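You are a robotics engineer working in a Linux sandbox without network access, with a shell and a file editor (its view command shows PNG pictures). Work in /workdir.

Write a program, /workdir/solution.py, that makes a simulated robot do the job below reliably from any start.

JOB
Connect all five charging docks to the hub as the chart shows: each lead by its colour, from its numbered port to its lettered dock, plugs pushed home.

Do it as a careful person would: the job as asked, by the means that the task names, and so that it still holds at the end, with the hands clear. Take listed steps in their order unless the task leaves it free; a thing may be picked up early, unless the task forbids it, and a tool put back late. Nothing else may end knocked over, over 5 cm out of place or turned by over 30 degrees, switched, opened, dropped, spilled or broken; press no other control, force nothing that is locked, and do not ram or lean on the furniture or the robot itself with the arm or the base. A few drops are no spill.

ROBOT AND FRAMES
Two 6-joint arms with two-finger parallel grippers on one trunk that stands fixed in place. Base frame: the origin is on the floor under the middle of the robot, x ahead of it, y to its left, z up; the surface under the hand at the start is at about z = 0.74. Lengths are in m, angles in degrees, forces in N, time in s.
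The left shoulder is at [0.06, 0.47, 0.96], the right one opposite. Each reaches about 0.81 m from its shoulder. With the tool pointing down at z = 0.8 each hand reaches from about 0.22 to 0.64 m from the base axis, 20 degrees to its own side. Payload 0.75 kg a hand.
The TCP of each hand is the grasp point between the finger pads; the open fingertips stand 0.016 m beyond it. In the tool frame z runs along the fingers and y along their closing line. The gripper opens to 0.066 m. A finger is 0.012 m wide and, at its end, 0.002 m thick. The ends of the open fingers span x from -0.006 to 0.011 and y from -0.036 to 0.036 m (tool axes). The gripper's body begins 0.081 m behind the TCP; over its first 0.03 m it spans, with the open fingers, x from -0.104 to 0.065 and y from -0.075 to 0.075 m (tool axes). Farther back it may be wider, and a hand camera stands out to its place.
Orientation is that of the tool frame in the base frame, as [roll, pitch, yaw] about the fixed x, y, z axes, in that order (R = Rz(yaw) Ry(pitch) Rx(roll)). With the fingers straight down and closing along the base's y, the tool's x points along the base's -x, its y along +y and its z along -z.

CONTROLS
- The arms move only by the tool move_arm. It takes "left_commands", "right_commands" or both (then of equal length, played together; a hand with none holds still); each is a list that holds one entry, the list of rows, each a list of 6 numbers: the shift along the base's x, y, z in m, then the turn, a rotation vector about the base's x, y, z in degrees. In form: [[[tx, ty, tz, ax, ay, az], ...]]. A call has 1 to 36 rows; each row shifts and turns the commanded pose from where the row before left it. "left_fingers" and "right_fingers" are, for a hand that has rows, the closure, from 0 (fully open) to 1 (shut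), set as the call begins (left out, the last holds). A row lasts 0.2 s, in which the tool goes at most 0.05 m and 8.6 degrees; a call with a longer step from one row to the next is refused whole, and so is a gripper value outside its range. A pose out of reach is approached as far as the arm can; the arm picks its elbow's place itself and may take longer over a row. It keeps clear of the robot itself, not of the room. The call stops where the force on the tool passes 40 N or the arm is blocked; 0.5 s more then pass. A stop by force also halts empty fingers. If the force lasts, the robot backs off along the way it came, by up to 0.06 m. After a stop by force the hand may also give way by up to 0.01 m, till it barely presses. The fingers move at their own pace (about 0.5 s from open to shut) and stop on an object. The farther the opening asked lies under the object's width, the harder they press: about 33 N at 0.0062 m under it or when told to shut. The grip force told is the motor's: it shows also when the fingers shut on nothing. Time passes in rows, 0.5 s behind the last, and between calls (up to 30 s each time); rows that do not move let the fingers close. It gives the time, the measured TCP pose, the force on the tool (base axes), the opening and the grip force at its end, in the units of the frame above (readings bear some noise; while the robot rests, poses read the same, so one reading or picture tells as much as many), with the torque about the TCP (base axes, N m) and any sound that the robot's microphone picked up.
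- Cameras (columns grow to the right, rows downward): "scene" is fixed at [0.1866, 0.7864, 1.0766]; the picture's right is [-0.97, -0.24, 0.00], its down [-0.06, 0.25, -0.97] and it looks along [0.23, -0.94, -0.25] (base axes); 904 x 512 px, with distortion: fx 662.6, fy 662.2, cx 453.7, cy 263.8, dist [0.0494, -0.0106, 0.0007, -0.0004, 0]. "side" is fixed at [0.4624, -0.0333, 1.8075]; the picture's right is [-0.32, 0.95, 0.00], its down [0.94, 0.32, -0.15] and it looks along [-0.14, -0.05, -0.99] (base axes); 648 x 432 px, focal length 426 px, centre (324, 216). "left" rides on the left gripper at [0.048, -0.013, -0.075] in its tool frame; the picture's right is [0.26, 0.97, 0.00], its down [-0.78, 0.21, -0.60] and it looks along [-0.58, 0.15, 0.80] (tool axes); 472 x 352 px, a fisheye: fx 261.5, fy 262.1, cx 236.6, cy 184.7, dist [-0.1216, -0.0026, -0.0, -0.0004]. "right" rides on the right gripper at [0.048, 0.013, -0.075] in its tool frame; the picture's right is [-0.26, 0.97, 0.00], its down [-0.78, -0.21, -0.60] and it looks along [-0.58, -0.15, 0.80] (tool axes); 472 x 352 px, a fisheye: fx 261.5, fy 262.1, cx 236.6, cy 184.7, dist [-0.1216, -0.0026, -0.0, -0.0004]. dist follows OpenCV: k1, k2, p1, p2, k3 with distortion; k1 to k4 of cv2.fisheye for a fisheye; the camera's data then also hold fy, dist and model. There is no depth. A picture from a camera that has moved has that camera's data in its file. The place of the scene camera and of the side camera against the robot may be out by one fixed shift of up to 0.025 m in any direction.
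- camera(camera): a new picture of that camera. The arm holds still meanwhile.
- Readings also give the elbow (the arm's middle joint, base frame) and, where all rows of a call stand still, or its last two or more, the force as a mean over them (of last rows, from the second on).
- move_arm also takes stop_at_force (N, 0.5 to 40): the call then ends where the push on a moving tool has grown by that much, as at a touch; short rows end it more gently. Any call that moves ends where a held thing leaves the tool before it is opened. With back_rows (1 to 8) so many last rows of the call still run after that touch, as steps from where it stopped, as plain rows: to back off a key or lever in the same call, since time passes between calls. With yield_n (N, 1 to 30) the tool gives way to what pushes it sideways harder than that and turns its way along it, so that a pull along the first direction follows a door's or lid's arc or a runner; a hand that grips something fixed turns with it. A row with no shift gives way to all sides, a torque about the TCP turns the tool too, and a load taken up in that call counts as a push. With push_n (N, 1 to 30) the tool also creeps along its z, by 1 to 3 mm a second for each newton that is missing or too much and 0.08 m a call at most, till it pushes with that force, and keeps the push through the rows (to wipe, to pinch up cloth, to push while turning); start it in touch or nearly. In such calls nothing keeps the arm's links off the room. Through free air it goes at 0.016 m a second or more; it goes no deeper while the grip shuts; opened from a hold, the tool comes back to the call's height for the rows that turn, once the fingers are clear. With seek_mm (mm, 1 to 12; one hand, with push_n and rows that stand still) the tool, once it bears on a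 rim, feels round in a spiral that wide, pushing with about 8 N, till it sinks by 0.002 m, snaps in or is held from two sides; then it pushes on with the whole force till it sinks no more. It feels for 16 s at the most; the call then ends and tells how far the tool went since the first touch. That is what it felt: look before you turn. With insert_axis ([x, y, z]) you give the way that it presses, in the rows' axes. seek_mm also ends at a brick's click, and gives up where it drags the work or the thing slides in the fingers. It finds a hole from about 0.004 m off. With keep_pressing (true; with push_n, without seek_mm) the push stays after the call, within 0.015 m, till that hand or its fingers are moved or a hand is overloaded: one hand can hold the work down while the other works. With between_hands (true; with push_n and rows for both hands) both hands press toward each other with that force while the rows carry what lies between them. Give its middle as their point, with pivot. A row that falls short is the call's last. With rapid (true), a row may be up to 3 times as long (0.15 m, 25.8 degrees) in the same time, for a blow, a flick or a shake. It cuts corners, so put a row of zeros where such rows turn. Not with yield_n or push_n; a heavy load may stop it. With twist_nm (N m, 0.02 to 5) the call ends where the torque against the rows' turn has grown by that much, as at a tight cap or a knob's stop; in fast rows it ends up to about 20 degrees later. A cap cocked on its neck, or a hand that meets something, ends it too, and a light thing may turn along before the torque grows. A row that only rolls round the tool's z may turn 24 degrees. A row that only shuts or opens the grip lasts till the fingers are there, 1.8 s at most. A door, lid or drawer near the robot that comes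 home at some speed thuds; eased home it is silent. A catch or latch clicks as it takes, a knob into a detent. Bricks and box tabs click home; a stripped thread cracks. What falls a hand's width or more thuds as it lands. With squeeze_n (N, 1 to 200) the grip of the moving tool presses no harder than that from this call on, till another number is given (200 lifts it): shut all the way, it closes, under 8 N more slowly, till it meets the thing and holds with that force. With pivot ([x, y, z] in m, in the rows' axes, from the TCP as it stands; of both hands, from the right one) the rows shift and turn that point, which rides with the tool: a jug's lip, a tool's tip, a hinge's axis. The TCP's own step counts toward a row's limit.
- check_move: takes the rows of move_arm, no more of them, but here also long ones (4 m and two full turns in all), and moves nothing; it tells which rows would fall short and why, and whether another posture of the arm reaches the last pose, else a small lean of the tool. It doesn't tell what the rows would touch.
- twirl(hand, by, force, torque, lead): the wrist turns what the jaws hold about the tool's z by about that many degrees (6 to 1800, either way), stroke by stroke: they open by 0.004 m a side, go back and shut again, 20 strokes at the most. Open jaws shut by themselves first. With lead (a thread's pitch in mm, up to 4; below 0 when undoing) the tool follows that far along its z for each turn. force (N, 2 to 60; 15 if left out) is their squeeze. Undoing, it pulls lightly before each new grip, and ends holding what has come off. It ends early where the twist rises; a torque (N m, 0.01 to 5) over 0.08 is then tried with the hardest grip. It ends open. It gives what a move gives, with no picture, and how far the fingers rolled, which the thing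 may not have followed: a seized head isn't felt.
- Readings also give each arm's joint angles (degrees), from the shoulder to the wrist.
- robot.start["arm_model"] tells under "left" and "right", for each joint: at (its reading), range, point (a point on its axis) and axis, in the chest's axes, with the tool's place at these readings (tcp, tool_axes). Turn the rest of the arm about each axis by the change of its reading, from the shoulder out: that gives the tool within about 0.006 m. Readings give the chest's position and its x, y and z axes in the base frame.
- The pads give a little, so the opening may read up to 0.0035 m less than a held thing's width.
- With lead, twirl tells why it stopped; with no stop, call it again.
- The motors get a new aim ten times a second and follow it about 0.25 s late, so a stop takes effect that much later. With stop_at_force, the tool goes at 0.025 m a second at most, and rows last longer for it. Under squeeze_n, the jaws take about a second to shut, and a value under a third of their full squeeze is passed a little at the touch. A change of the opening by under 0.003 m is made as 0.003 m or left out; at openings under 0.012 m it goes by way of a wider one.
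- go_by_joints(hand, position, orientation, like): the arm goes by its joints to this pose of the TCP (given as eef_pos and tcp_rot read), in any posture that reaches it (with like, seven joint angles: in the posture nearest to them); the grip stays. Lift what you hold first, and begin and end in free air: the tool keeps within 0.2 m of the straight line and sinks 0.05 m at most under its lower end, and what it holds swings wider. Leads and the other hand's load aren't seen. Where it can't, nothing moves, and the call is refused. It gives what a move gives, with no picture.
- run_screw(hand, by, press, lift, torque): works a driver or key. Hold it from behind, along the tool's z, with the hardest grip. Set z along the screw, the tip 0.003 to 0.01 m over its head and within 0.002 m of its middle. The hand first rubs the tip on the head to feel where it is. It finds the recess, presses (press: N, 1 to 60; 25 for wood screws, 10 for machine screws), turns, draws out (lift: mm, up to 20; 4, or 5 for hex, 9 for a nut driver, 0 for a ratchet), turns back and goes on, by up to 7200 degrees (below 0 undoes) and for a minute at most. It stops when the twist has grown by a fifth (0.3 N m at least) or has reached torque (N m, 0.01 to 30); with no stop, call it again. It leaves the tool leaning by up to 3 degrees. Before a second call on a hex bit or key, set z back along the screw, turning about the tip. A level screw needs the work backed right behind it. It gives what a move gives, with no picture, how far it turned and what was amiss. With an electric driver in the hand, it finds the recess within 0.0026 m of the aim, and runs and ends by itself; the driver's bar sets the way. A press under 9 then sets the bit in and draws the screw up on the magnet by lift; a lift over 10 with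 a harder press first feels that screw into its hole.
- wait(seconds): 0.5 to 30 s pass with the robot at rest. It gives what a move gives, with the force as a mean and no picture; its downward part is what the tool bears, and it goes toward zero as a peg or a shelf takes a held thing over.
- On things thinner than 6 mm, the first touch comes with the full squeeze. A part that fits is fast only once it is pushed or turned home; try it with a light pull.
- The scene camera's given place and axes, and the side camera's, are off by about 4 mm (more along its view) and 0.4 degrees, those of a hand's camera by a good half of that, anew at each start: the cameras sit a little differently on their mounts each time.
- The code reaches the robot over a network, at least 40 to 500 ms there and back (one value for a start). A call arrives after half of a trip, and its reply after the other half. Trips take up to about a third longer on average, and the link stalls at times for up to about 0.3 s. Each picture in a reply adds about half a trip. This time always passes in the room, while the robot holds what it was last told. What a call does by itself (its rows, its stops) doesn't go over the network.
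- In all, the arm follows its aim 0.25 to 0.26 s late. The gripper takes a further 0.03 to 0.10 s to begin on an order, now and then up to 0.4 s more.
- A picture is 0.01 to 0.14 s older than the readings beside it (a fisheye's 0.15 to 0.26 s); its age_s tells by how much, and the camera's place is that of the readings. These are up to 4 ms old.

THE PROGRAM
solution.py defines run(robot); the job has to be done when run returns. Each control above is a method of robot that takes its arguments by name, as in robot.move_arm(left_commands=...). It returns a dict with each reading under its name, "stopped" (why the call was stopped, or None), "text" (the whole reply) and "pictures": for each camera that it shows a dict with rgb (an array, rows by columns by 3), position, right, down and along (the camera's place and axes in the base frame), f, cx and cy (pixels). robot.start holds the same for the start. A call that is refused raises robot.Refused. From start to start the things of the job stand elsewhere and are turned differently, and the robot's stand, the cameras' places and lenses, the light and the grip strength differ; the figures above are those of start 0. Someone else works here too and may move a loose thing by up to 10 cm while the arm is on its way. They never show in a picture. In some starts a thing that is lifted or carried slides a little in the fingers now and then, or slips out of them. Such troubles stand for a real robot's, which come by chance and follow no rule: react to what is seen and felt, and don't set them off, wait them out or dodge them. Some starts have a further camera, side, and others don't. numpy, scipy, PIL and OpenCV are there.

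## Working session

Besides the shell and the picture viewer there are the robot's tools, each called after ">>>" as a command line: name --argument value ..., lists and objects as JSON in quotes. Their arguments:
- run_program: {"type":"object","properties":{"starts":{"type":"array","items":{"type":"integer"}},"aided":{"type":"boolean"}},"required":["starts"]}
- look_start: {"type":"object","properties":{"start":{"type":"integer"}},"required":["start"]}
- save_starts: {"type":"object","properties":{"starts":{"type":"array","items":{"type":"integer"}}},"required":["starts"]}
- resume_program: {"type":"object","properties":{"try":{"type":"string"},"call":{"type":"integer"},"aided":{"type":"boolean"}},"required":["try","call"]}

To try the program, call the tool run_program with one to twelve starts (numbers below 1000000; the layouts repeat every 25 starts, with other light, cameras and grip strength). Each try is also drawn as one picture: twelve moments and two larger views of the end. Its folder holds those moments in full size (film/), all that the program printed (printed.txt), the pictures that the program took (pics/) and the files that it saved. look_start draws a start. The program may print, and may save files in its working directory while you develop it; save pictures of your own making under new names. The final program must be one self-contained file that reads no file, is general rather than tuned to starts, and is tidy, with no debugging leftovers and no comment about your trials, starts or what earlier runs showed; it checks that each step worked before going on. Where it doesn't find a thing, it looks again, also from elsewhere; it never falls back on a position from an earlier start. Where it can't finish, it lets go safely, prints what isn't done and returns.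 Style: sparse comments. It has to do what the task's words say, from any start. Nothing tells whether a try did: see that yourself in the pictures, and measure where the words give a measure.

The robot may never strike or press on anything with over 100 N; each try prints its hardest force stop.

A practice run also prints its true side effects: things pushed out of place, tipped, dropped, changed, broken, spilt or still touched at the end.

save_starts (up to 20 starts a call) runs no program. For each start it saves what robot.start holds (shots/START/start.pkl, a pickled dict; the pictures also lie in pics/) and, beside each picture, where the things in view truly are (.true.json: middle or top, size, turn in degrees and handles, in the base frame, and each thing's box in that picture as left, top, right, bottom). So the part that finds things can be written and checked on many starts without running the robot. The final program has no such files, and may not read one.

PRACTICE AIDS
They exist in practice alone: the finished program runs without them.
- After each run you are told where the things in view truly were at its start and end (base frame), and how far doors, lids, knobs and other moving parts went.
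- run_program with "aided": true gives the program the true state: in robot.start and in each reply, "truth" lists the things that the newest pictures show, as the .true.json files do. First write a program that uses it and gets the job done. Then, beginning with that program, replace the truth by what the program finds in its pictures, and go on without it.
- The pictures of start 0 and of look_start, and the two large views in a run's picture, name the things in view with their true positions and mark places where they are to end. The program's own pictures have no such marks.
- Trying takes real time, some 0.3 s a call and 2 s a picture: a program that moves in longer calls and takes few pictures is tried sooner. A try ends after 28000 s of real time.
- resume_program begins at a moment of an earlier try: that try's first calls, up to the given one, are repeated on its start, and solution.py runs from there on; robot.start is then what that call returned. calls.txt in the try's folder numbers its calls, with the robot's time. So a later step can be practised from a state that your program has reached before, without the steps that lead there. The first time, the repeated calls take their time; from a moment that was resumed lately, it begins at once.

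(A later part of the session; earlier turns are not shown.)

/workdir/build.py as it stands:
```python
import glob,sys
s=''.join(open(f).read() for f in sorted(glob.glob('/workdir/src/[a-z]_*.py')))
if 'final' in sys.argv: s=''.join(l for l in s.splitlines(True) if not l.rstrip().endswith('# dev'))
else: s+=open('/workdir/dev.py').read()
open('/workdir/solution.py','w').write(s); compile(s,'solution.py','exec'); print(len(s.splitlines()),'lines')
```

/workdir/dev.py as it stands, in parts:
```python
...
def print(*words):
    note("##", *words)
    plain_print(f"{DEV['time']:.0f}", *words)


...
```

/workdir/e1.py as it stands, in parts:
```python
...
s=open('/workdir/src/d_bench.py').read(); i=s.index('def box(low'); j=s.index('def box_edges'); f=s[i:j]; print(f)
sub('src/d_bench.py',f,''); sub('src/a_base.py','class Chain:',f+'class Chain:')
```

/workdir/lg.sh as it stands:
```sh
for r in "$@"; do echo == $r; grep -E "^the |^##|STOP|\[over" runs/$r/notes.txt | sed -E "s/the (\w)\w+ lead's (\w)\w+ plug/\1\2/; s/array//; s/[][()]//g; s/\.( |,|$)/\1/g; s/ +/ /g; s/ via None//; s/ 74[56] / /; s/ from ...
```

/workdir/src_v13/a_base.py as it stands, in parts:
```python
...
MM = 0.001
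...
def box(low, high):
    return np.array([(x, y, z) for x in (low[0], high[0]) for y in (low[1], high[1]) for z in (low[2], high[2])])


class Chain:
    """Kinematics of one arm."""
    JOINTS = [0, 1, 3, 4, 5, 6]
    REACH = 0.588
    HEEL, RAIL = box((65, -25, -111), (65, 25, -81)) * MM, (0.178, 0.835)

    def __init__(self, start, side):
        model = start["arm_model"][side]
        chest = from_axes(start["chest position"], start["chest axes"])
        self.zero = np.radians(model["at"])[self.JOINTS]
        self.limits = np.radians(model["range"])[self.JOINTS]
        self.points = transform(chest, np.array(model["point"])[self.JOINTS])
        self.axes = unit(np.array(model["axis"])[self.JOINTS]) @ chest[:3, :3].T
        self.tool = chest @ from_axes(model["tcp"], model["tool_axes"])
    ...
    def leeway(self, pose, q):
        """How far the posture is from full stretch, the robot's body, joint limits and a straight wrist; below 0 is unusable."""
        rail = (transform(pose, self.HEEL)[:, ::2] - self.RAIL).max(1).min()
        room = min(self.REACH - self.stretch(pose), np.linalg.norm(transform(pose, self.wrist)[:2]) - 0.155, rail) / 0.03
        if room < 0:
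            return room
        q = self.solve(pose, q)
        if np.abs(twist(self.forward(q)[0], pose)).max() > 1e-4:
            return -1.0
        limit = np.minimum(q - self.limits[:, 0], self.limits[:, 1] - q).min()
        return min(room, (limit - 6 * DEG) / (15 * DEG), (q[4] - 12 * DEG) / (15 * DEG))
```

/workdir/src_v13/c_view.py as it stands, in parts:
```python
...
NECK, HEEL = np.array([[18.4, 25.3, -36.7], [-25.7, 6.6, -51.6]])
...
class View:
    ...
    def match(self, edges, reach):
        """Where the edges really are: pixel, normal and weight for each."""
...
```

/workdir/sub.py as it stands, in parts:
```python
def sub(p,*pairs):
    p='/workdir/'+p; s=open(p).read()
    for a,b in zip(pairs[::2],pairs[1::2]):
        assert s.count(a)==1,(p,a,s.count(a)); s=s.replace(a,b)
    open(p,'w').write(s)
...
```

```bash
cd /workdir; grep -n -E "STOP|!!|  down|  tug|eased" runs/044_start269/notes.txt | sed -n '/!!/,$p' | cut -c1-260 | head -50; grep -l "meet the robot" runs/0[34]*/notes.txt | head -20
```

```text
254:##       !! right hand out of reach, approached as far as the arm can: row 5 (row 5: the arm would meet the robot's body; short by 0.003 m and 0.0 degrees)
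260:  down [1.3 0.3 1.4] [-0.7 -1.6 25.8]
261:  eased [1.3 0.6 2.1] [-2.3 -2.2 10.8]
262:  tug 8 0.0 w 4.3
263:##       !! right hand out of reach, approached as far as the arm can: row 4 (row 4: the arm would meet the robot's body; short by 0.012 m and 0.0 degrees)
269:##       !! right hand out of reach, approached as far as the arm can: row 2 (row 2: the arm would meet the robot's body; short by 0.004 m and 0.0 degrees)
274:##       !! right hand out of reach, approached as far as the arm can: row 7 (row 7: the arm would meet the robot's body; short by 0.007 m and 6.0 degrees)
279:##       !! right hand out of reach, approached as far as the arm can: row 1 (row 1: the arm would meet the robot's body; short by 0.017 m and 1.0 degrees)
284:##       !! right hand out of reach, approached as far as the arm can: row 2 (row 2: the arm would meet the robot's body; short by 0.008 m and 1.0 degrees)
293:  down [ 0.  -0.5  0.5] [-6.3 -4.4 30.4]
294:  eased [ 0.1 -0.3  0.6] [-2.6 -3.8 17.3]
295:  tug 8 0.0 w 2.7
296:##       !! right hand out of reach, approached as far as the arm can: row 4 (row 4: the arm would meet the robot's body; short by 0.009 m and 0.0 degrees)
306:##       !! right hand out of reach, approached as far as the arm can: row 5 (row 5: the arm would meet the robot's body; short by 0.009 m and 5.0 degrees)
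311:##       !! right hand out of reach, approached as far as the arm can: row 3 (row 3: the arm would meet the robot's body; short by 0.003 m and 0.0 degrees)
316:  down [-0.3  0.   1.9] [-7.5 -2.4 26.3]
317:  eased [-0.1  0.2  2.2] [-5.7 -1.  15.7]
318:  tug 5 0.0 w 5.7
329:  down [-0.8 -1.   1. ] [ 0.6  1.9 11.7]
330:  eased [-0.8 -1.   0.9] [-0.6  0.   5. ]
343:  down [ 0.1 -0.2  0.5] [-1.9  4.9  5.5]
367:  down [ 0.3 -0.9  0.2] [-5.4  2.   6.5]
381:  down [-0.7  1.1  0.8] [-8.2  2.4 11.5]
382:  eased [-0.6  1.1  0.8] [-5.8  1.6  9.2]
396:  down [0.3 0.3 0.5] [-0.3  4.9  8.8]
410:  down [ 1.2 -0.5  0.4] [ 1.  -1.1  6.4]
424:  down [ 0.7 -0.1  1.8] [ 0.7 -1.1  5.4]
438:  down [-0.2  0.8 -0.2] [-1.2  1.4  4.5]
451:  down [ 0.1 -1.1 -0.7] [-3.5  7.6  1.6]
464:  down [-0.3 -2.4  1.1] [-5.5 -9.6 10.8]
465:  eased [-0.2 -1.8  1.2] [-3.2 -2.9  6.3]
491:  down [-0.6 -0.8  1. ] [-1.4  1.8 10.4]
492:  eased [-0.7 -0.8  1. ] [-2.8 -1.   4.9]
534:  down [ 0.8 -0.3  0.7] [-1.   2.   7.2]
runs/032_start168/notes.txt
runs/033_start156/notes.txt
runs/044_start269/notes.txt
```

```bash
cd /workdir; cat src/i_order.py
```

```text
# ---------------------------------------------------------------- the order of moves

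Move = namedtuple("Move", "errand spot ready", defaults=(None, 0))


def hull(*groups):
    return cv2.convexHull(np.float32(np.concatenate(groups) / MM))


def outside(region, place):
    """How far a place lies outside a convex region."""
    return -cv2.pointPolygonTest(region, (place[0] / MM, place[1] / MM), True) * MM


def behind(pose, distance):
    return pose[:2, 3] - distance * pose[:2, 0]


def tail(pose, length):
    return hull([pose[:2, 3], behind(pose, length)])


def leg_of(pose):
    return np.linspace(pose[:2, 3], behind(pose, 0.11), 56)


class Planner:
    """Chooses moves, each an errand and a spot on the table to lay its plug on, or None for the plug's socket.

    Leads with short ways come first, and flat plugs before round ones. Plugs that a lead would sweep or cover are set
    aside beforehand. Leads with long ways are walked, plug by plug, along the lane behind the finished ones.
    """
    LENGTH, TAIL, LEASH, LANE = 0.42, 0.06, 0.265, 0.205

    def __init__(self, work):
        self.work, self.lane = work, work.bench.front() - self.LANE
        self.waiting, self.drawn, self.pending = set(), set(), []
        self.leads = sorted(zip(work.plugs[::2], work.plugs[1::2]), key=lambda lead: sum(abs(self.way(plug)) for plug in lead))
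        self.side = {plug: np.sign(work.pose_of(plug)[1, 3] - work.pose_of(plug.partner)[1, 3]) or 1 for plug in work.plugs}
        middle = tool_pose((self.lane, 0, TABLE), 0, PITCHES[0])
        self.reach = {arm: Chain.REACH + arm.chain.stretch(middle) - arm.chain.stretch(work.bench.reading_for(arm, middle))
                      for arm in work.arms}

    def way(self, plug):
        return self.work.socket(plug)[1] - self.work.pose_of(plug)[1, 3]

    def footprint(self, first, second):
        """The corners of the area that a lead takes up with its plugs in these poses."""
        depth = 0.19 * np.sqrt(max(0.1, 1 - (np.linalg.norm(first[:2, 3] - second[:2, 3]) / self.LENGTH) ** 2))
        return np.array([behind(pose, back) for pose in (first, second) for back in (-0.015, depth)])

    def area(self, plug):
        return self.footprint(self.work.pose_of(plug), self.work.pose_of(plug.partner))

    def claim(self, lead):
        """All that a lead will pass over until it is connected."""
        final = self.footprint(*map(self.work.seated, lead))
        walked = not any(plug.home for plug in lead) and min(abs(self.way(plug)) for plug in lead) > 0.18
        return hull(self.area(lead[0]), final, final - (0.12 * walked, 0))

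    def pull(self, plug, pose):
        """How far the other end of its lead is dragged when a plug is brought to a pose."""
        return np.linalg.norm(behind(pose, self.TAIL) - behind(self.work.pose_of(plug.partner), self.TAIL)) - self.LEASH

    def spare(self, errands, spot):
        """Roughly how much reach the best of the errands has left on a spot."""
        tools = {errand.pitch: tool_pose(spot[:3, 3] + 0.012 * Z, heading(spot), errand.pitch) for errand in errands}
        return max([self.reach[errand.arm] - errand.arm.chain.stretch(tools[errand.pitch]) for errand in errands] + [-1])

    def readiness(self, plug, spot):
        """From 0 to 1, how surely the plug can go straight from a spot to its socket, even if it swings a little."""
        errands = [errand for errand in self.work.inserters(plug) if self.spare([errand], spot) > 0]
        swung = [spot @ frame(turn=rot(swing * DEG * Z)) for swing in ((-22, -8, 8, 22) if plug.partner.home else (-10, 10))]
        return np.mean([next((1 for errand in errands if errand.ease_at(pose) > 0.25), 0) for pose in swung])

    def spots(self, plug, xs):
        """Poses on the table, turned the way that the cable lets a plug lie there, each with what speaks against it."""
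        work, ys, partner = self.work, self.work.bench.places()[:, 1], self.work.pose_of(plug.partner)
        others = [other for other in work.plugs if other is not plug and not other.home]
        arches = [hull(self.area(flat)) for flat, _ in self.leads if flat.home and flat.partner.home]
        slopes = [tail(work.seated(other), 0.09) for other in work.plugs if other.home and other.colour != plug.colour]
        litter = blur(sum(layer for colour, layer in work.cables.items() if colour != plug.colour), 11)
        for x in xs:
            for y in np.arange(max(ys.min() - 0.22, -0.56), min(ys.max() + 0.24, 0.56), 0.01):
                away = (x, y) - partner[:2, 3]
                chord, span = np.arctan2(away[1], away[0]), min(np.linalg.norm(away), 0.33)
                looped = plug.partner.home and self.side[plug] * away[1] < -0.03
                if plug.partner.home and not looped:
                    chord = self.side[plug] * (self.side[plug] * chord % (2 * np.pi))
                slack = 1 - span / self.LENGTH
                friction = (np.interp(span, (0.16, 0.21), (18, -12 if plug.partner.home else -4)) - 20 * looped) * DEG
                spot = plug.shape.lying(x, y, np.sign(chord) * max(0, abs(chord) - slack ** 0.5 * (2 + 0.3 * slack) - friction))
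                cost = 0.15 * looped + 4 * max(0, self.pull(plug, spot)) + 0.4 * sample(litter, Plan.cells(spot[:3, 3]))
                cost += sum(4 * max(0, 0.06 - np.linalg.norm(work.pose_of(other)[:2, 3] - (x, y))) for other in others)
                cost += 4 * max(0, 0.03 - outside(tail(spot, 0.1), partner[:2, 3]), 0.03 - outside(tail(partner, 0.1), (x, y)))
                cost += sum(3 * max(0, 0.025 - outside(arch, (x, y))) for arch in arches)
                cost += sum(8 * max(0, 0.025 - outside(slope, (x, y))) for slope in slopes)
                yield cost, spot

    def hand(self, plug):
        """On which side of its lead's other end a plug lies; in doubt, as it first did."""
        return np.sign((self.work.pose_of(plug) - self.work.pose_of(plug.partner))[1, 3] + 0.04 * self.side[plug])

    def overtakes(self, plug, spot, berth=0.0):
        return not plug.partner.home and (spot - self.work.pose_of(plug.partner))[1, 3] * self.hand(plug) < berth

    def in_order(self, plug):
        """Whether a lead's ends lie the same way round as their sockets, so that they need not cross."""
        return self.hand(plug) * (self.work.socket(plug) - self.work.socket(plug.partner))[1] > 0

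    def best_move(self, plug, rated, worth):
        """The move to the best of the rated spots that an arm can bring the plug to; readiness counts by worth."""
        takers, best, move = self.work.takers(plug), np.inf, None
        rated = [(cost, spot) for cost, spot in sorted(rated, key=itemgetter(0)) if self.spare(takers, spot) > 0.012]
        for cost, spot in rated[:130 if plug.partner.home else 70]:
            if cost - worth < best:
                ready = self.readiness(plug, spot)
                for limit in (70, 45) if cost - worth * ready < best else ():
                    lying = plug.shape.lying(*spot[:2, 3], np.clip(heading(spot), -limit * DEG, limit * DEG))
                    errand = easiest(takers, lambda errand: errand.ease_at(lying))
                    if errand:
                        best, move = cost - worth * ready, Move(errand, lying, ready)
                    if errand or abs(heading(spot)) < 45 * DEG:
                        break
        return move

    def insertion(self, plug):
        errand = easiest(self.work.takers(plug), lambda errand: errand.ease_in())
        return errand and Move(errand)

    def walk(self, plug, berth=0.06, gain=0.04):
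        """A move along the lane that brings a plug nearer to its socket or within reach of the arm that serves it."""
        goal, tied, rated = self.work.socket(plug)[1], plug.partner.home, []
        for cost, spot in self.spots(plug, self.lane + np.array([-0.025, 0, 0.03] + [0.055] * tied)):
            x, y = spot[:2, 3]
            if not self.overtakes(plug, spot, berth) and all(abs(y - tried) > (0.015 if tied else 0.035) for tried in plug.tried):
                cost += 0.1 * abs(y - goal) + 0.03 * abs(heading(spot)) if tied else abs(y - goal)
                rated.append((cost + 0.5 * abs(x - self.lane), spot))
        move = self.best_move(plug, rated, 0.3 if tied else 0.1)
        if move and (abs(move.spot[1, 3] - goal) < abs(self.way(plug)) - gain or move.ready > 0.7 and not self.insertion(plug)):
            return move

    def escort(self, plug):
        """A move that brings a lead's loose other end along, so that its cable no longer holds the plug askew."""
        side, goal, partner = self.hand(plug), self.work.socket(plug)[1], plug.partner
        if partner.seen and side * (goal - partner.seen.place[1]) > 0.14:
            return self.set_aside(partner, lambda y: side * (goal - y) < 0.1)

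    def advance(self, plug):
        """The next move of a plug, or of its lead's other end where that has to go first."""
        insertion, partner, seated = self.insertion(plug), plug.partner, self.work.seated(plug)
        follows = not partner.home and self.way(partner) * self.way(plug) > 0 and abs(self.way(partner)) > 0.15
        early = self.pull(plug, seated) > 0.025 or self.in_order(plug) and self.overtakes(plug, seated, -0.015)
        if insertion and not (follows and early):
            return insertion
        walkers = [partner, plug] if insertion else [plug] + [partner] * bool(follows)
        for walker in sorted(walkers, key=lambda walker: len(walker.tried)):
            move = self.walk(walker)
            if move:
                return move
        move = insertion or not self.in_order(plug) and self.walk(plug, -1) or self.escort(plug)
        if not move and not partner.home and self.pull(partner, self.work.seated(partner)) < 0.025:
            move = self.insertion(partner)
        return move or self.walk(plug, -1) or not partner.home and self.walk(partner, -1) or self.walk(plug, -1, -1)

    def lies_under(self, plug, other):
        """Whether a plug's lead lies under that of another."""
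        return self.work.upper.get(frozenset((plug.colour, other.colour))) == other.colour and (
            cv2.intersectConvexConvex(hull(self.area(plug)), hull(self.area(other)))[0] > 0
            or not plug.home and self.runs_over(other, leg_of(self.work.pose_of(plug))))

    def runs_over(self, plug, places):
        """Whether a plug's lead was seen on any of these places."""
        return sample(self.work.cables[plug.colour], Plan.cells(places)).max() > 0.5

    def target(self, move):
        return self.work.seated(move.errand.plug) if move.spot is None else move.spot

    def in_the_way(self, move):
        """The loose plugs that a move would sweep or cover, the outermost first."""
        work, plug, target = self.work, move.errand.plug, self.target(move)
        after = self.footprint(target, work.pose_of(plug.partner))
        swept, final = hull(after, self.area(plug)), hull(self.footprint(work.seated(plug), work.seated(plug.partner)))

        def hinders(other):
            if self.lies_under(other, plug):
                return (move.spot is None or plug.partner.home) and outside(hull(after), other.seen.place) < 0.022
            # The slack bulges out once a plug is in, so what has to give way later does so now.
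            if move.spot is None and outside(final, other.seen.place) < 0.022:
                return any(outside(swept, end.seen.place) < 0.045 for end in (other, other.partner) if end.seen)
            return outside(swept, other.seen.place) < 0.022

        found = [other for other in work.plugs if other.seen and other.colour != plug.colour and hinders(other)]
        if plug.partner.seen and move.spot is None and outside(tail(target, 0.14), plug.partner.seen.place) < 0.03:
            found.append(plug.partner)
        return sorted(found, key=lambda other: -abs(other.seen.place[1] - after[:, 1].mean()))

    def uncover(self, plug, target):
        """A move that draws another lead off, so that carrying the plug will not hook the two together."""
        leg = leg_of(plug.seen.pose)
        path = np.linspace(leg[[0, -1]], target[:2, 3], 30)[3:].reshape(-1, 2)
        for lead in self.leads:
            if lead[0].colour in self.waiting or not self.lies_under(plug, lead[0]) or not any(end.seen for end in lead):
                continue
            over_leg = min(outside(tail(self.work.pose_of(end), 0.1), place) for end in lead for place in path)
            crossed = self.runs_over(lead[0], np.linspace(leg, target[:2, 3], 80))
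            if crossed or min(over_leg, outside(hull(self.area(lead[0])), plug.seen.place)) <= 0.008:
                move = self.draw_off(lead, plug, crossed)
                if move:
                    return move

    def draw_off(self, lead, plug, crossed=False):
        """A move that brings a lead to one side of a plug's lead, its farther end first."""
        work = self.work
        self.waiting.add(plug.colour)
        own = np.array([work.pose_of(end)[1, 3] for end in (plug, plug.partner)])
        side = np.sign(sum(work.pose_of(end)[1, 3] for end in lead) - own.sum() + 0.4 * self.way(lead[0]))
        near, far = sorted(lead, key=lambda end: side * work.pose_of(end)[1, 3])
        limits = {far: max(side * own) + 0.11, near: max(side * own) + 0.045}
        for end in lead:
            if crossed and end.seen and end.partner.home and side * end.seen.place[1] > limits[end] - 0.03:
                limits[end] = side * end.seen.place[1] + 0.13
        ends = [end for end in limits if end.seen and (end is near or side * end.seen.place[1] < limits[end] - 0.02)]
        for end in ends[::-1]:
            if self.next_plug() in lead and side * work.socket(end)[1] > limits[end]:
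                return self.cleared(self.advance(end))
        return self.set_aside(ends[0], lambda y: side * y > limits[ends[0]]) if ends else None

    def unhook(self, plug, other, pivot):
        """A move that takes a plug across the leg of another lead, with its cable running straight from the pivot."""
        pose = self.work.pose_of(other)
        side = -np.sign(transform(inverse(pose), self.work.pose_of(plug)[:3, 3])[1])
        rated = []
        for along in np.arange(-0.07, 0.03, 0.015):
            place = transform(pose, (along, 0.045 * side, 0))[:2]
            rated.append((abs(along + 0.01), plug.shape.lying(*place, np.arctan2(*(place - pivot)[::-1]))))
        return self.best_move(plug, rated, 0)

    def draw_out(self, plug):
        """A move that draws a loop away from where the plug's lead has to turn over, which would knot the two."""
        claim = self.claim((plug, plug.partner))
        ys = claim[:, 0, 1] * MM
        for lead in self.leads:
            loop = self.area(lead[0])[1::2].mean(0)
            if (plug not in lead and lead not in self.drawn and all(end.seen for end in lead)
                    and not self.in_order(plug) and outside(claim, loop) < 0.01):
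                side = np.sign(sum(end.seen.place[1] for end in lead) / 2 - ys.mean())
                shift = np.clip(max(side * ys) - side * loop[1] + 0.02, 0.06, 0.13)
                self.drawn.add(lead)
                for end in sorted(lead, key=lambda end: -side * end.seen.place[1]):
                    self.pending.append((end, side, min(side * end.seen.place[1] + shift, 0.48)))
        while self.pending:
            end, side, limit = self.pending[0]
            move = end.seen and side * end.seen.place[1] < limit - 0.02 and self.set_aside(end, lambda y: side * y > limit)
            if move:
                return move
            self.pending.pop(0)

    def set_aside(self, plug, allowed=None):
        """A move that takes a plug out of the way of the leads before it, or first what lies on its lead."""
        work, here, due = self.work, plug.seen.place, self.next_plug()
        if plug.asides > 2:
            return None
        others = [other for other in work.plugs if other.seen and other.colour != plug.colour]
        rank = {lead[0].colour: rank for rank, lead in enumerate(self.leads)}
        move = self.uncover(plug, plug.seen.pose)
        for other in sorted(others, key=lambda other: -abs(other.seen.place[1] - here[1])):
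            if (not move and rank[other.colour] > rank[plug.colour] and self.lies_under(plug, other)
                    and outside(hull(self.area(plug)), other.seen.place) < 0.015):
                move = self.set_aside(other)
        if move:
            return move
        claims = [self.claim(lead) for lead in self.leads[:rank[plug.colour]] if not all(end.home for end in lead)]
        if plug is due.partner and not allowed:
            claims.append(tail(work.seated(due), 0.14))
        tops = [hull(self.area(other)) for other in others if other.kind == "flat" and self.lies_under(plug, other)]
        rated = []
        for cost, spot in self.spots(plug, self.lane + np.array([-0.04, -0.02, 0, 0.04, 0.08, 0.12])):
            place, covered = spot[:2, 3], hull(self.footprint(spot, work.pose_of(plug.partner)))
            if not allowed or allowed(place[1]):
                cost += np.linalg.norm(place - here[:2]) + 0.12 * self.overtakes(plug, spot) + 0.03 * abs(heading(spot))
                cost += sum(6 * max(0, 0.04 - outside(claim, place)) for claim in claims)
                cost += 0.06 * sum(outside(top, place) < 0.01 for top in tops)
                cost += sum(0.2 if other.colour in self.waiting else 0.06 for other in others
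                            if outside(covered, other.seen.place) < 0.015)
                rated.append((cost, spot))
        move = self.best_move(plug, rated, 0.04)
        if move and np.linalg.norm(move.spot[:2, 3] - here[:2]) > 0.015:
            first = self.uncover(plug, move.spot)
            plug.asides += not first
            return first or move

    def straddles(self, move, plug):
        """Whether a move would lay a lead round both ends of the plug's lead."""
        low, high = sorted(pose[1, 3] for pose in (self.target(move), self.work.pose_of(move.errand.plug.partner)))
        return all(low < self.work.pose_of(end)[1, 3] < high for end in (plug, plug.partner))

    def cleared(self, move):
        """The move, or one that has to come before it."""
        first = move and self.uncover(move.errand.plug, self.target(move))
        for other in self.in_the_way(move) if move else []:
            if not first and other.colour not in self.waiting:
                first = self.set_aside(other)
                if first and first.errand.plug is other and self.straddles(first, move.errand.plug):
                    other.asides -= 1
                    first = self.draw_off(next(lead for lead in self.leads if other in lead), move.errand.plug) or first
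        return first or move

    def next_plug(self):
        return next((plug for lead in self.leads for plug in lead if not plug.home and not plug.given_up), None)

    def next_move(self):
        self.waiting.clear()
        return self.draw_out(self.next_plug()) or self.cleared(self.advance(self.next_plug()))

    def note_lift(self, plug):
        """A lifted lead comes down on top of the others, unless it still runs under one."""
        plug.partner.tried = []
        for other, _ in self.leads:
            if other.colour != plug.colour and not any(self.lies_under(end, other) for end in (plug, plug.partner)):
                self.work.upper[frozenset((plug.colour, other.colour))] = plug.colour
```

```bash
cd /workdir; sed -n '240,322p' runs/044_start269/notes.txt | cut -c1-170; cat runs/044_start269/calls.txt | sed -n '255,285p' | cut -c1-200
```

```text
      [view 68 call 249 t 321 left fit 0.62]
  gap red round share 0.94 colour 1.00 [0.9 0.2 0.1]
      [over 9]
the blue lead's flat plug 4 right 0 from [ 288. -371.  745.] 8 via (array([317.1, -90. ]), 32)
      [view 69 call 253 t 327 right fit 0.58]
  locate flat score 0.69 det 6.0 share 0.84 clutter 28 [ 289.3 -371.7  745.3] 6.8 roll 0.0 moved [ 1.3 -0.7  0.3]
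  cover 41
      [view 70 call 255 t 329 right fit 0.57]
## a cable lies across the blue lead's flat plug
the blue lead's flat plug 4 righttug 0 from [ 289. -371.  745.] 8 via (array([ 317.1, -100. ]), 29)
      [view 71 call 257 t 332 right fit 0.55]
  down [-1.4 -1.1  1.9] [-8.3 -5.4 32.1]
  eased [-1.5 -0.6  2.4] [-4.3 -2.8 16. ]
  tug 5 0.0 w 5.0
##       !! right hand out of reach, approached as far as the arm can: row 5 (row 5: the arm would meet the robot's body; short by 0.003 m and 0.0 degrees)
      [view 72 call 266 t 343 right fit 0.62]
      [view 73 call 270 t 348 right fit 0.58]
## the right arm was stopped: out of reach
the blue lead's flat plug 4 righttug 0 from [ 291. -370.  745.] 7 via (array([ 317.1, -100. ]), 33)
      [view 74 call 272 t 352 right fit 0.61]
  down [1.3 0.3 1.4] [-0.7 -1.6 25.8]
  eased [1.3 0.6 2.1] [-2.3 -2.2 10.8]
  tug 8 0.0 w 4.3
##       !! right hand out of reach, approached as far as the arm can: row 4 (row 4: the arm would meet the robot's body; short by 0.012 m and 0.0 degrees)
      [view 75 call 281 t 361 right fit 0.44]
      [view 76 call 285 t 367 right fit 0.71]
## the right arm was stopped: out of reach
the blue lead's flat plug 4 righttug 8 from [ 287. -384.  745.] -13 via (array([ 317.1, -100. ]), 33)
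      [view 77 call 287 t 372 right fit -inf]
##       !! right hand out of reach, approached as far as the arm can: row 2 (row 2: the arm would meet the robot's body; short by 0.004 m and 0.0 degrees)
      [view 78 call 292 t 377 right fit -inf]
## the right arm was stopped: out of reach
the blue lead's flat plug 4 righttug 0 from [ 287. -384.  745.] -13 via (array([ 317.1, -100. ]), 33)
      [view 79 call 294 t 380 right fit -inf]
##       !! right hand out of reach, approached as far as the arm can: row 7 (row 7: the arm would meet the robot's body; short by 0.007 m and 6.0 degrees)
      [view 80 call 298 t 385 right fit 0.51]
## the right arm was stopped: out of reach
the blue lead's flat plug 4 righttug 0 from [ 287. -384.  745.] -13 via (array([ 317.1, -200. ]), 8)
      [view 81 call 300 t 391 right fit -inf]
##       !! right hand out of reach, approached as far as the arm can: row 1 (row 1: the arm would meet the robot's body; short by 0.017 m and 1.0 degrees)
      [view 82 call 304 t 396 right fit 0.43]
## the right arm was stopped: out of reach
the blue lead's flat plug 4 righttug 22 from [ 285. -385.  745.] -13 via (array([317.1, -90. ]), 34)
      [view 83 call 307 t 406 right fit 0.62]
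##       !! right hand out of reach, approached as far as the arm can: row 2 (row 2: the arm would meet the robot's body; short by 0.008 m and 1.0 degrees)
      [view 84 call 311 t 411 right fit 0.58]
## the right arm was stopped: out of reach
the blue lead's flat plug 4 righttug 22 from [ 285. -385.  745.] -13 via (array([ 317.1, -100. ]), 34)
      [view 85 call 313 t 414 right fit -inf]
      [view 86 call 315 t 421 right fit 0.61]
## the blue lead's flat plug has to be taken another way
the blue lead's flat plug 4 righttug 0 from [ 289. -385.  745.] -13 via (array([ 317.1, -100. ]), 34)
      [view 87 call 317 t 424 right fit -inf]
  down [ 0.  -0.5  0.5] [-6.3 -4.4 30.4]
  eased [ 0.1 -0.3  0.6] [-2.6 -3.8 17.3]
  tug 8 0.0 w 2.7
##       !! right hand out of reach, approached as far as the arm can: row 4 (row 4: the arm would meet the robot's body; short by 0.009 m and 0.0 degrees)
      [view 88 call 326 t 434 right fit 0.60]
      [view 89 call 330 t 440 right fit 0.54]
## the right arm was stopped: out of reach
the blue lead's flat plug 4 righttug 8 from [ 289. -389.  745.] -15 via (array([317.1, -90. ]), 36)
      [view 90 call 332 t 444 right fit -inf]
      [view 91 call 334 t 448 right fit 0.59]
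## the blue lead's flat plug has to be taken another way
the blue lead's flat plug 4 righttug 0 from [ 290. -388.  745.] -15 via (array([ 317.1, -140. ]), 26)
      [view 92 call 336 t 459 right fit -inf]
##       !! right hand out of reach, approached as far as the arm can: row 5 (row 5: the arm would meet the robot's body; short by 0.009 m and 5.0 degrees)
      [view 93 call 340 t 464 right fit -inf]
## the right arm was stopped: out of reach
the blue lead's flat plug 4 righttug 15 from [ 290. -388.  745.] -15 via (array([317.1, -90. ]), 36)
      [view 94 call 342 t 466 right fit -inf]
##       !! right hand out of reach, approached as far as the arm can: row 3 (row 3: the arm would meet the robot's body; short by 0.003 m and 0.0 degrees)
      [view 95 call 347 t 475 right fit 0.58]
## the right arm was stopped: out of reach
the blue lead's flat plug 4 righttug 0 from [ 292. -387.  745.] -15 via (array([317.1, -90. ]), 36)
      [view 96 call 349 t 482 right fit 0.65]
  down [-0.3  0.   1.9] [-7.5 -2.4 26.3]
  eased [-0.1  0.2  2.2] [-5.7 -1.  15.7]
  tug 5 0.0 w 5.7
      [view 97 call 357 t 493 right fit 0.58]
      [view 98 call 361 t 499 right fit 0.58]
      [over 10]
the blue lead's round plug B right 22 from [ 304. -197.  746.] -88 via (array([317.1,  70. ]), 0)
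255 329.1 s camera
256 331.8 s move_arm
257 331.8 s camera
258 334.0 s move_arm
259 335.0 s move_arm
260 336.2 s move_arm
261 337.2 s move_arm
262 338.2 s move_arm
263 339.9 s move_arm
264 340.6 s move_arm
265 342.7 s move_arm
266 342.8 s camera
267 344.3 s move_arm
268 346.1 s move_arm
269 348.2 s move_arm
270 348.3 s camera
271 351.5 s move_arm
272 351.6 s camera
273 353.4 s move_arm
274 354.4 s move_arm
275 355.6 s move_arm
276 356.4 s move_arm
277 357.4 s move_arm
278 358.8 s move_arm
279 359.7 s move_arm
280 360.7 s move_arm
281 360.8 s camera
282 362.6 s move_arm
283 364.8 s move_arm
284 366.9 s move_arm
285 367.0 s camera
```

```bash
cd /workdir; cat > t_rail.py <<'EOF'
import glob,re
import numpy as np
for f in sorted(glob.glob('runs/0[34]*/notes.txt')):
    cur=None
    for l in open(f):
        m=re.match(r"the (\w+) lead's (\w+) plug \S+ (left|right)(tug)? (\d+) from \[\s*(\S+)\s+(\S+)\s+\S+\s*\] (-?\d+)",l)
        if m: cur=m; n=0
        if l.startswith('  down') and cur:
            v=[float(x) for x in re.findall(r'-?\d+\.?\d*',l)]
            x=float(cur[6]); p=int(cur[5])
            if v[5]>19 or (x<280 and p<10) or cur[4]: print(f[5:17],cur[1][0]+cur[2][0],cur[3][0],cur[4] or '',p,x,cur[7],cur[8],'dz',v[2],'fz',v[5])
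EOF
python3 t_rail.py | tail -70
```

```text
030_start129 rr l tug 15 156.3 157.7 -167 dz 1.5 fz 13.9
031_start142 br r  28 365.0 -429. -15 dz 0.6 fz 19.9
031_start144 bf r  0 279.0 -298. 33 dz 0.2 fz 15.7
031_start145 bf r  8 295.0 -285. 35 dz 0.6 fz 20.6
031_start147 gr r tug 22 316.0 -118. -57 dz 0.3 fz 4.3
031_start147 bf r tug 0 310.0 -382. 19 dz 0.1 fz 14.0
031_start148 bf r  8 337.0 -269. 27 dz 0.5 fz 19.2
031_start148 bf r  8 275.0 -240. 31 dz 0.5 fz 16.3
032_start159 wf r  8 292.0 -284. 35 dz 0.3 fz 19.7
032_start159 bf r  8 317.0 -481. 55 dz -0.9 fz 21.3
032_start163 gr l tug 22 404.0 89. -36 dz -0.7 fz 3.7
032_start163 bf r tug 8 397.0 -401. 0 dz 0.7 fz 12.6
032_start168 gr l tug 0 428.0 224. -28 dz -0.9 fz 10.0
032_start168 rr l  8 264.0 414. 141 dz 0.6 fz 10.9
032_start179 bf r  22 297.0 -349. 0 dz 0.6 fz 20.2
033_start199 rr l  8 270.0 71. -33 dz 0.1 fz 8.3
036_start156 wf r tug 0 436.0 -161. -16 dz -0.1 fz 6.6
036_start156 wf r tug 0 433.0 -160. -24 dz 0.3 fz 7.9
036_start156 wf r tug 0 432.0 -159. -20 dz -0.0 fz 5.2
036_start156 wf r tug 0 433.0 -160. -21 dz -0.5 fz 4.6
036_start156 wf r tug 0 433.0 -160. -24 dz -0.1 fz 7.0
036_start156 wf r tug 0 432.0 -159. -20 dz -0.1 fz 11.6
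036_start156 wf r tug 0 434.0 -160. -17 dz 0.2 fz 5.1
036_start156 wf r tug 8 433.0 -160. -29 dz 0.6 fz 5.2
037_start156 wf r tug 0 427.0 -156. -23 dz 2.2 fz 6.8
037_start156 wf l tug 22 314.0 -90. -17 dz 7.3 fz 9.3
037_start156 wf r tug 15 319.0 -97. -17 dz 7.4 fz 18.0
037_start156 wf r tug 8 320.0 -98. -19 dz 7.6 fz 15.2
037_start156 wf r tug 22 317.0 -99. -21 dz 5.8 fz 16.0
037_start156 wf l tug 28 321.0 -102. -21 dz 6.5 fz 10.0
037_start156 wf r tug 15 323.0 -108. -24 dz 0.3 fz 8.0
038_start156 wf r tug 0 427.0 -156. -24 dz 2.4 fz 6.4
039_start223 bf r  0 273.0 -419. 39 dz 0.4 fz 20.1
039_start228 gf l  22 329.0 363. 40 dz 0.6 fz 19.7
039_start231 bf r tug 0 316.0 -339. 12 dz 0.1 fz 12.2
039_start248 bf r  0 274.0 -421. 28 dz 0.9 fz 22.6
040_start201 gr r tug 22 315.0 -229. -64 dz 0.1 fz 7.9
040_start201 gr r tug 22 313.0 -318. -80 dz -0.1 fz 6.7
040_start201 gr r tug 22 314.0 -299. -77 dz 0.3 fz 13.8
040_start208 gr l tug 15 442.0 239. -28 dz 0.2 fz 6.9
040_start208 bf r  8 317.0 -380. 56 dz 0.5 fz 19.3
040_start209 bf r  28 315.0 -252. 16 dz 1.0 fz 19.9
040_start211 wf r  15 304.0 -175. 59 dz 0.3 fz 19.4
040_start213 gr l  8 279.0 180. -56 dz 0.5 fz 11.0
040_start213 bf r tug 8 397.0 -391. 0 dz -0.1 fz 9.5
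040_start224 br r  15 294.0 -370. 75 dz 1.0 fz 32.3
042_start268 br r  8 278.0 -200. 44 dz 1.5 fz 12.7
042_start293 wf r  28 388.0 -138. 75 dz 10.5 fz 21.1
043_start271 wr r tug 22 464.0 -261. -20 dz -0.7 fz 2.7
043_start274 bf r  0 275.0 -377. 56 dz -0.2 fz 15.2
044_start269 bf r tug 0 289.0 -371. 8 dz 1.9 fz 32.1
044_start269 bf r tug 0 291.0 -370. 7 dz 1.4 fz 25.8
044_start269 bf r tug 0 289.0 -385. -13 dz 0.5 fz 30.4
044_start269 bf r tug 0 292.0 -387. -15 dz 1.9 fz 26.3
044_start271 wr r tug 22 464.0 -261. -17 dz -0.8 fz 1.5
044_start273 bf r  0 274.0 -421. 20 dz 1.0 fz 25.9
044_start273 br r  8 351.0 -449. -1 dz 0.9 fz 19.7
044_start279 bf r  22 293.0 -349. 0 dz 1.5 fz 34.3
044_start279 br r  28 355.0 -408. -24 dz 1.4 fz 23.1
```

```bash
cd /workdir; python3 - <<'EOF'
from sub import *
sub('src/a_base.py','''    HEEL, RAIL = box((65, -25, -111), (65, 25, -81)) * MM, (0.178, 0.835)
''','''    CASING = np.r_[box((-104, -25, -111), (65, 25, -81)), box((0, -75, -111), (0, 75, -81))] * MM
    RAIL = (0.178, 0.843)
''','self.HEEL','self.CASING')
EOF
grep -n "HEEL\|RAIL" src/*.py; python3 build.py; cat pl.sh
```

```text
src/a_base.py:99:    RAIL = (0.178, 0.843)
src/a_base.py:147:        rail = (transform(pose, self.CASING)[:, ::2] - self.RAIL).max(1).min()
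src/c_view.py:7:NECK, HEEL = np.array([[18.4, 25.3, -36.7], [-25.7, 6.6, -51.6]])
src/c_view.py:9:    [TIP_NEAR, TIP_FAR, TIP_OUTER, TIP_FAR + 2 * Y, NECK, HEEL, (18, 4.5, -36.7), (-27, 26, -51.6), (-27, 7, -57),
src/c_view.py:157:             (TIP_FAR, 0.2 * TIP_FAR + 0.8 * HEEL, 20, (-1, -1, 0.2)), (TIP_NEAR, TIP_FAR, 3, (0, -1, 1))]
src/e_plugs.py:109:        return (sighting.score > Sighting.GUESS and self.at(self.valid, ring).min() > 0.99 and ring[:, 0].min() > Chain.RAIL[0]
src/j_job.py:68:            reach = 0.01 if end[0] < Chain.RAIL[0] + 0.02 else -0.01
2434 lines
(python3 p1.py 0 1 2 3 4 5 6 7 8 9 10 11 12 2>&1 | grep -v '^[lr]' > v/new_a.txt) & (sleep 3; python3 p1.py 13 14 15 16 17 18 19 20 21 22 23 24 2>&1 | grep -v '^[lr]' > v/new_b.txt); wait; sed -i "s# [0-9]*s # #" v/new_?.txt
```

>>> run_program --starts '[284,269]'

```text
start 284: the program ran to its end; ended at 748 s after 587 calls; force stops 0; side effects: none; picture: runs/045_start284/film.png
truly, at the start (base frame, m): red lead middle [0.34, -0.075, 0.742]; red flat plug middle [0.464, -0.064, 0.745], turned -106.0 degrees; red round plug middle [0.44, -0.15, 0.746], turned -108.0 degrees; blue lead middle [0.322, -0.508, 0.742]; blue flat plug middle [0.396, -0.407, 0.745], turned -57.0 degrees; blue round plug middle [0.445, -0.482, 0.746], turned -57.0 degrees; yellow lead middle [0.338, -0.136, 0.743]; yellow flat plug middle [0.458, -0.106, 0.745], turned -96.0 degrees; yellow round plug middle [0.449, -0.195, 0.746], turned -96.0 degrees; green lead middle [0.343, 0.053, 0.742]; green flat plug middle [0.422, 0.151, 0.745], turned -60.0 degrees; green round plug middle [0.467, 0.073, 0.746], turned -60.0 degrees; white lead middle [0.312, -0.276, 0.742]; white flat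 plug middle [0.432, -0.241, 0.745], turned -95.0 degrees; white round plug middle [0.424, -0.331, 0.746], turned -95.0 degrees; docked battery middle [0.572, 0.06, 0.805], turned -90.0 degrees
truly, at the end (base frame, m): red lead middle [0.435, 0.067, 0.766]; red flat plug middle [0.51, -0.069, 0.774], turned -90.0 degrees; red round plug middle [0.511, 0.15, 0.774], turned -90.0 degrees; blue lead middle [0.428, -0.017, 0.766]; blue flat plug middle [0.51, -0.141, 0.774], turned -90.0 degrees; blue round plug middle [0.51, 0.06, 0.773], turned -90.0 degrees; yellow lead middle [0.41, -0.155, 0.754]; yellow flat plug middle [0.51, -0.033, 0.773], turned -90.0 degrees; yellow round plug middle [0.511, -0.275, 0.774], turned -90.0 degrees; green lead middle [0.413, -0.235, 0.757]; green flat plug middle [0.51, -0.105, 0.774], turned -90.0 degrees; green round plug middle [0.511, -0.365, 0.774], turned -90.0 degrees; white lead middle [0.416, -0.316, 0.755]; white flat plug middle [0.509, -0.178, 0.774], turned -89.0 degrees; white round plug middle [0.51, -0.455, 0.773], turned -91.0 degrees; docked battery middle [0.572, -0.365, 0.805], turned -90.0 degrees
353 the red lead's flat plug has to be taken another way
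603 the blue lead's round plug has to be taken another way
748 calls 587 time 747.7 cpu 86.059207536

start 269: the program ran to its end; ended at 859 s after 643 calls; force stops 0; side effects: none; picture: runs/045_start269/film.png
truly, at the start (base frame, m): red lead middle [0.282, 0.052, 0.742]; red flat plug middle [0.368, 0.143, 0.745], turned -64.0 degrees; red round plug middle [0.407, 0.062, 0.746], turned -64.0 degrees; blue lead middle [0.262, -0.239, 0.743]; blue flat plug middle [0.391, -0.219, 0.745], turned -99.0 degrees; blue round plug middle [0.361, -0.306, 0.746], turned -101.0 degrees; yellow lead middle [0.294, -0.092, 0.742]; yellow flat plug middle [0.392, -0.017, 0.745], turned -73.0 degrees; yellow round plug middle [0.419, -0.102, 0.746], turned -73.0 degrees; green lead middle [0.335, 0.27, 0.742]; green flat plug middle [0.421, 0.361, 0.745], turned -65.0 degrees; green round plug middle [0.46, 0.279, 0.746], turned -65.0 degrees; white lead middle [0.347, -0.185, 0.742]; white flat plug middle [0.465, -0.142, 0.745], turned -91.0 degrees; white round plug middle [0.463, -0.232, 0.746], turned -91.0 degrees; docked battery middle [0.572, 0.16, 0.805], turned -90.0 degrees
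truly, at the end (base frame, m): red lead middle [0.432, 0.14, 0.757]; red flat plug middle [0.51, 0.031, 0.774], turned -90.0 degrees; red round plug middle [0.511, 0.25, 0.773], turned -90.0 degrees; blue lead middle [0.448, 0.061, 0.773]; blue flat plug middle [0.51, -0.041, 0.774], turned 90.0 degrees; blue round plug middle [0.511, 0.16, 0.774], turned 91.0 degrees; yellow lead middle [0.41, -0.055, 0.753]; yellow flat plug middle [0.51, 0.067, 0.774], turned -90.0 degrees; yellow round plug middle [0.511, -0.175, 0.774], turned -90.0 degrees; green lead middle [0.413, -0.132, 0.76]; green flat plug middle [0.51, -0.005, 0.774], turned -90.0 degrees; green round plug middle [0.511, -0.265, 0.774], turned -91.0 degrees; white lead middle [0.418, -0.215, 0.755]; white flat plug middle [0.51, -0.077, 0.774], turned -90.0 degrees; white round plug middle [0.51, -0.355, 0.773], turned -91.0 degrees; docked battery middle [0.572, -0.355, 0.805], turned -90.0 degrees
326 a cable lies across the blue lead's flat plug
350 the blue lead's round plug is not where it was
404 the blue lead's round plug cannot be taken up
663 the blue lead's round plug does not go into its socket
858 calls 643 time 858.5 cpu 87.685085085
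```

```bash
cd /workdir; ls runs | tail -4; grep -h "hub shift\|^labels" runs/045_start284/notes.txt runs/045_start269/notes.txt | cut -c1-140; bash lg.sh 045_start269 | cut -c1-120; cp -r src src_v14
```

```text
044_start284
044_start286
045_start269
045_start284
hub shift [ 0. 36.  0.]
labels [78. 90. 74. 85. 76. 79. 70. 88. 71. 82. 75. 82. 59. 88. 68. 83. 72. 87. 69. 81.]
hub shift [0. 0. 0.]
labels [77. 95. 73. 92. 79. 84. 72. 91. 74. 88. 78. 86. 59. 92. 72. 89. 74. 88. 72. 86.]
== 045_start269

rr A L22 405 63 27 via 437.8, 110 , 0 @0
yf 1 L22 390 -16 20 @1
bf 4 R22 388 -219 -9 via 297.8, -330 , -22 @2
wf 5 R15 463 -143 -3 via 397.8, -210 , 24 @3
yr C R22 422 -103 -28 @4
wf 5 R22 399 -209 0 @5
br B R0 347 -305 -8 via 317.8, -390 , 0 @6
wr E R22 463 -233 -9 @7
rf 2 L22 366 144 28 @8
rr A L22 435 111 24 @9
bf 4 R22 288 -368 5 via 317.8, -90 , 31
## a cable lies across bf
bf 4 righttug 0 289 -368 5 via 317.8, -90 , 31 @10
br B R22 316 -395 -11 via 317.8, -160 , 0
## br is not where it was
bf 4 R15 316 -92 48 via 317.8, -40 , 14 @11
bf 4 R22 315 -44 44 @12
## br cannot be taken up
br B righttug 15 287 -189 -133 via 317.8, -70 , -70 @13
br B R22 334 -44 71 via 317.8, -50 , -70 @14
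br B R22 322 -43 52 via 317.8, -90 , -70 @15
br B R22 305 -67 72 via 317.8, -110 , -70 @16
br B R15 309 -86 52 via 317.8, -20 , -70 @17
br B L22 321 -14 -49
## br does not go into its socket
br B L28 316 -8 -44 @18
gr D L22 458 279 28 via 317.8, 20 , -55 @19
gf 3 L22 419 360 28 via 317.8, 90 , 0 @20
gr D R22 314 24 -17 via 317.8, -190 , -25 @21
gf 3 L34 320 89 -9 @22
gr D R22 318 -191 -28 @23
## calls 643 time 858.5 cpu 87.7
```

View /workdir/runs/045_start284/film.png

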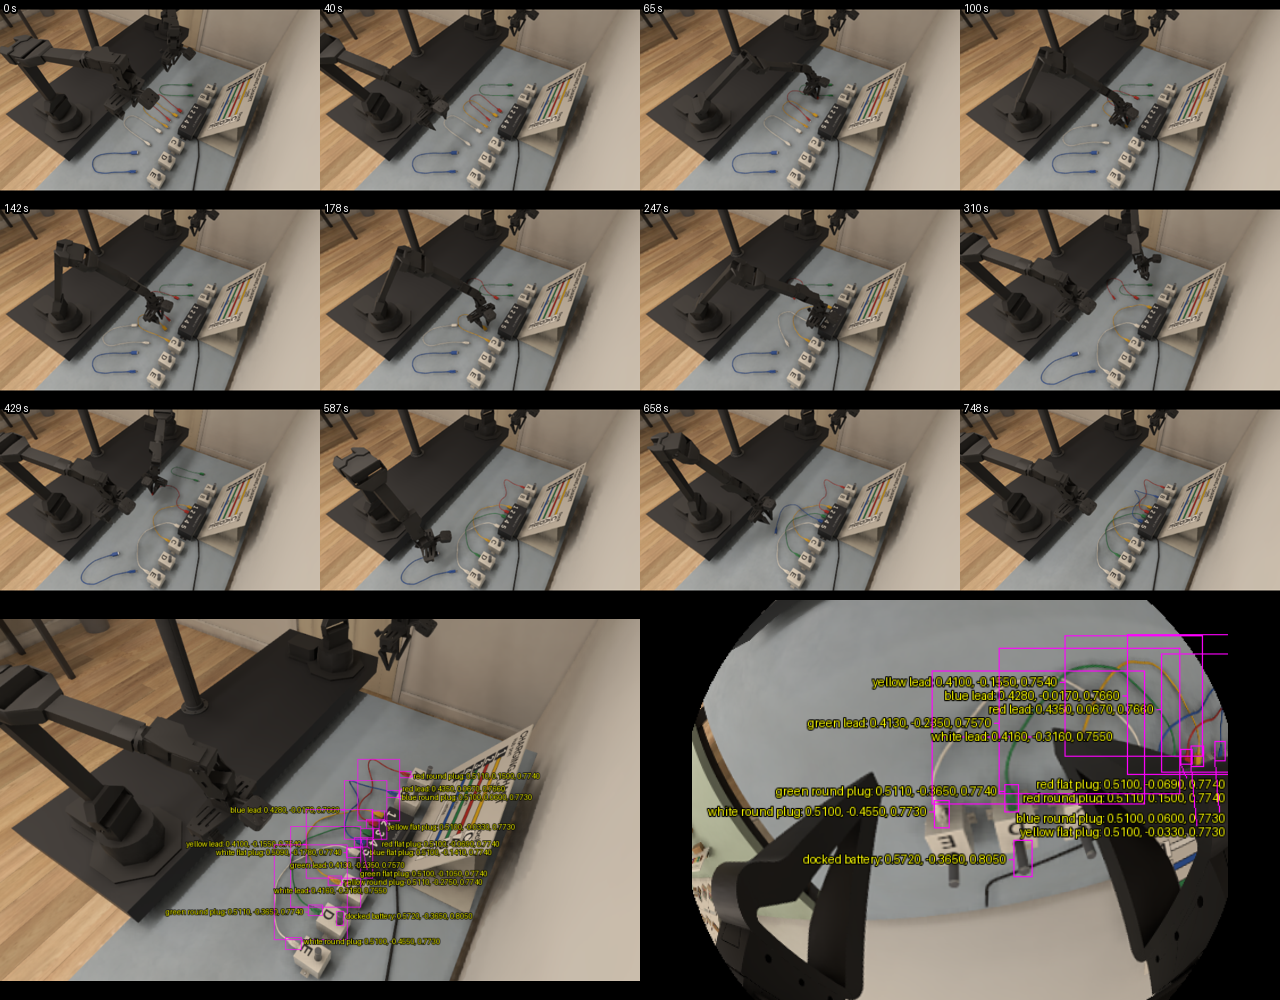

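```bash
cd /workdir; python3 build.py final; python3 unused.py; grep -n "# dev\|note(\|open(\|pickle\|overtime\|overhead\|keep(\|mark(" solution.py; grep -n "#" solution.py | cut -c1-140; cp solution.py final_b.py
```

```text
2318 lines
def __str__ 1107
attrs set()
undef set()
['__str__']
maxlen 139
28:# ---------------------------------------------------------------- geometry
158:# ---------------------------------------------------------------- arm
318:# ---------------------------------------------------------------- pictures
320:# One finger in the tool frame (mm), y counted from its pad.
492:# ---------------------------------------------------------------- hub and docks
738:# ---------------------------------------------------------------- plugs
740:# Tints as log(red / green), log(blue / green), against the table's.
853:        # A glint on the plug does not run on past it, as a cable does.
927:                # The shaded side of a white plug may pass for white only from close by.
988:# ---------------------------------------------------------------- labels and chart
1085:# ---------------------------------------------------------------- what is where
1401:# ---------------------------------------------------------------- handling one plug
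1761:# ---------------------------------------------------------------- the order of moves
1948:            # The slack bulges out once a plug is in, so what has to give way later does so now.
2084:# ---------------------------------------------------------------- the job
```

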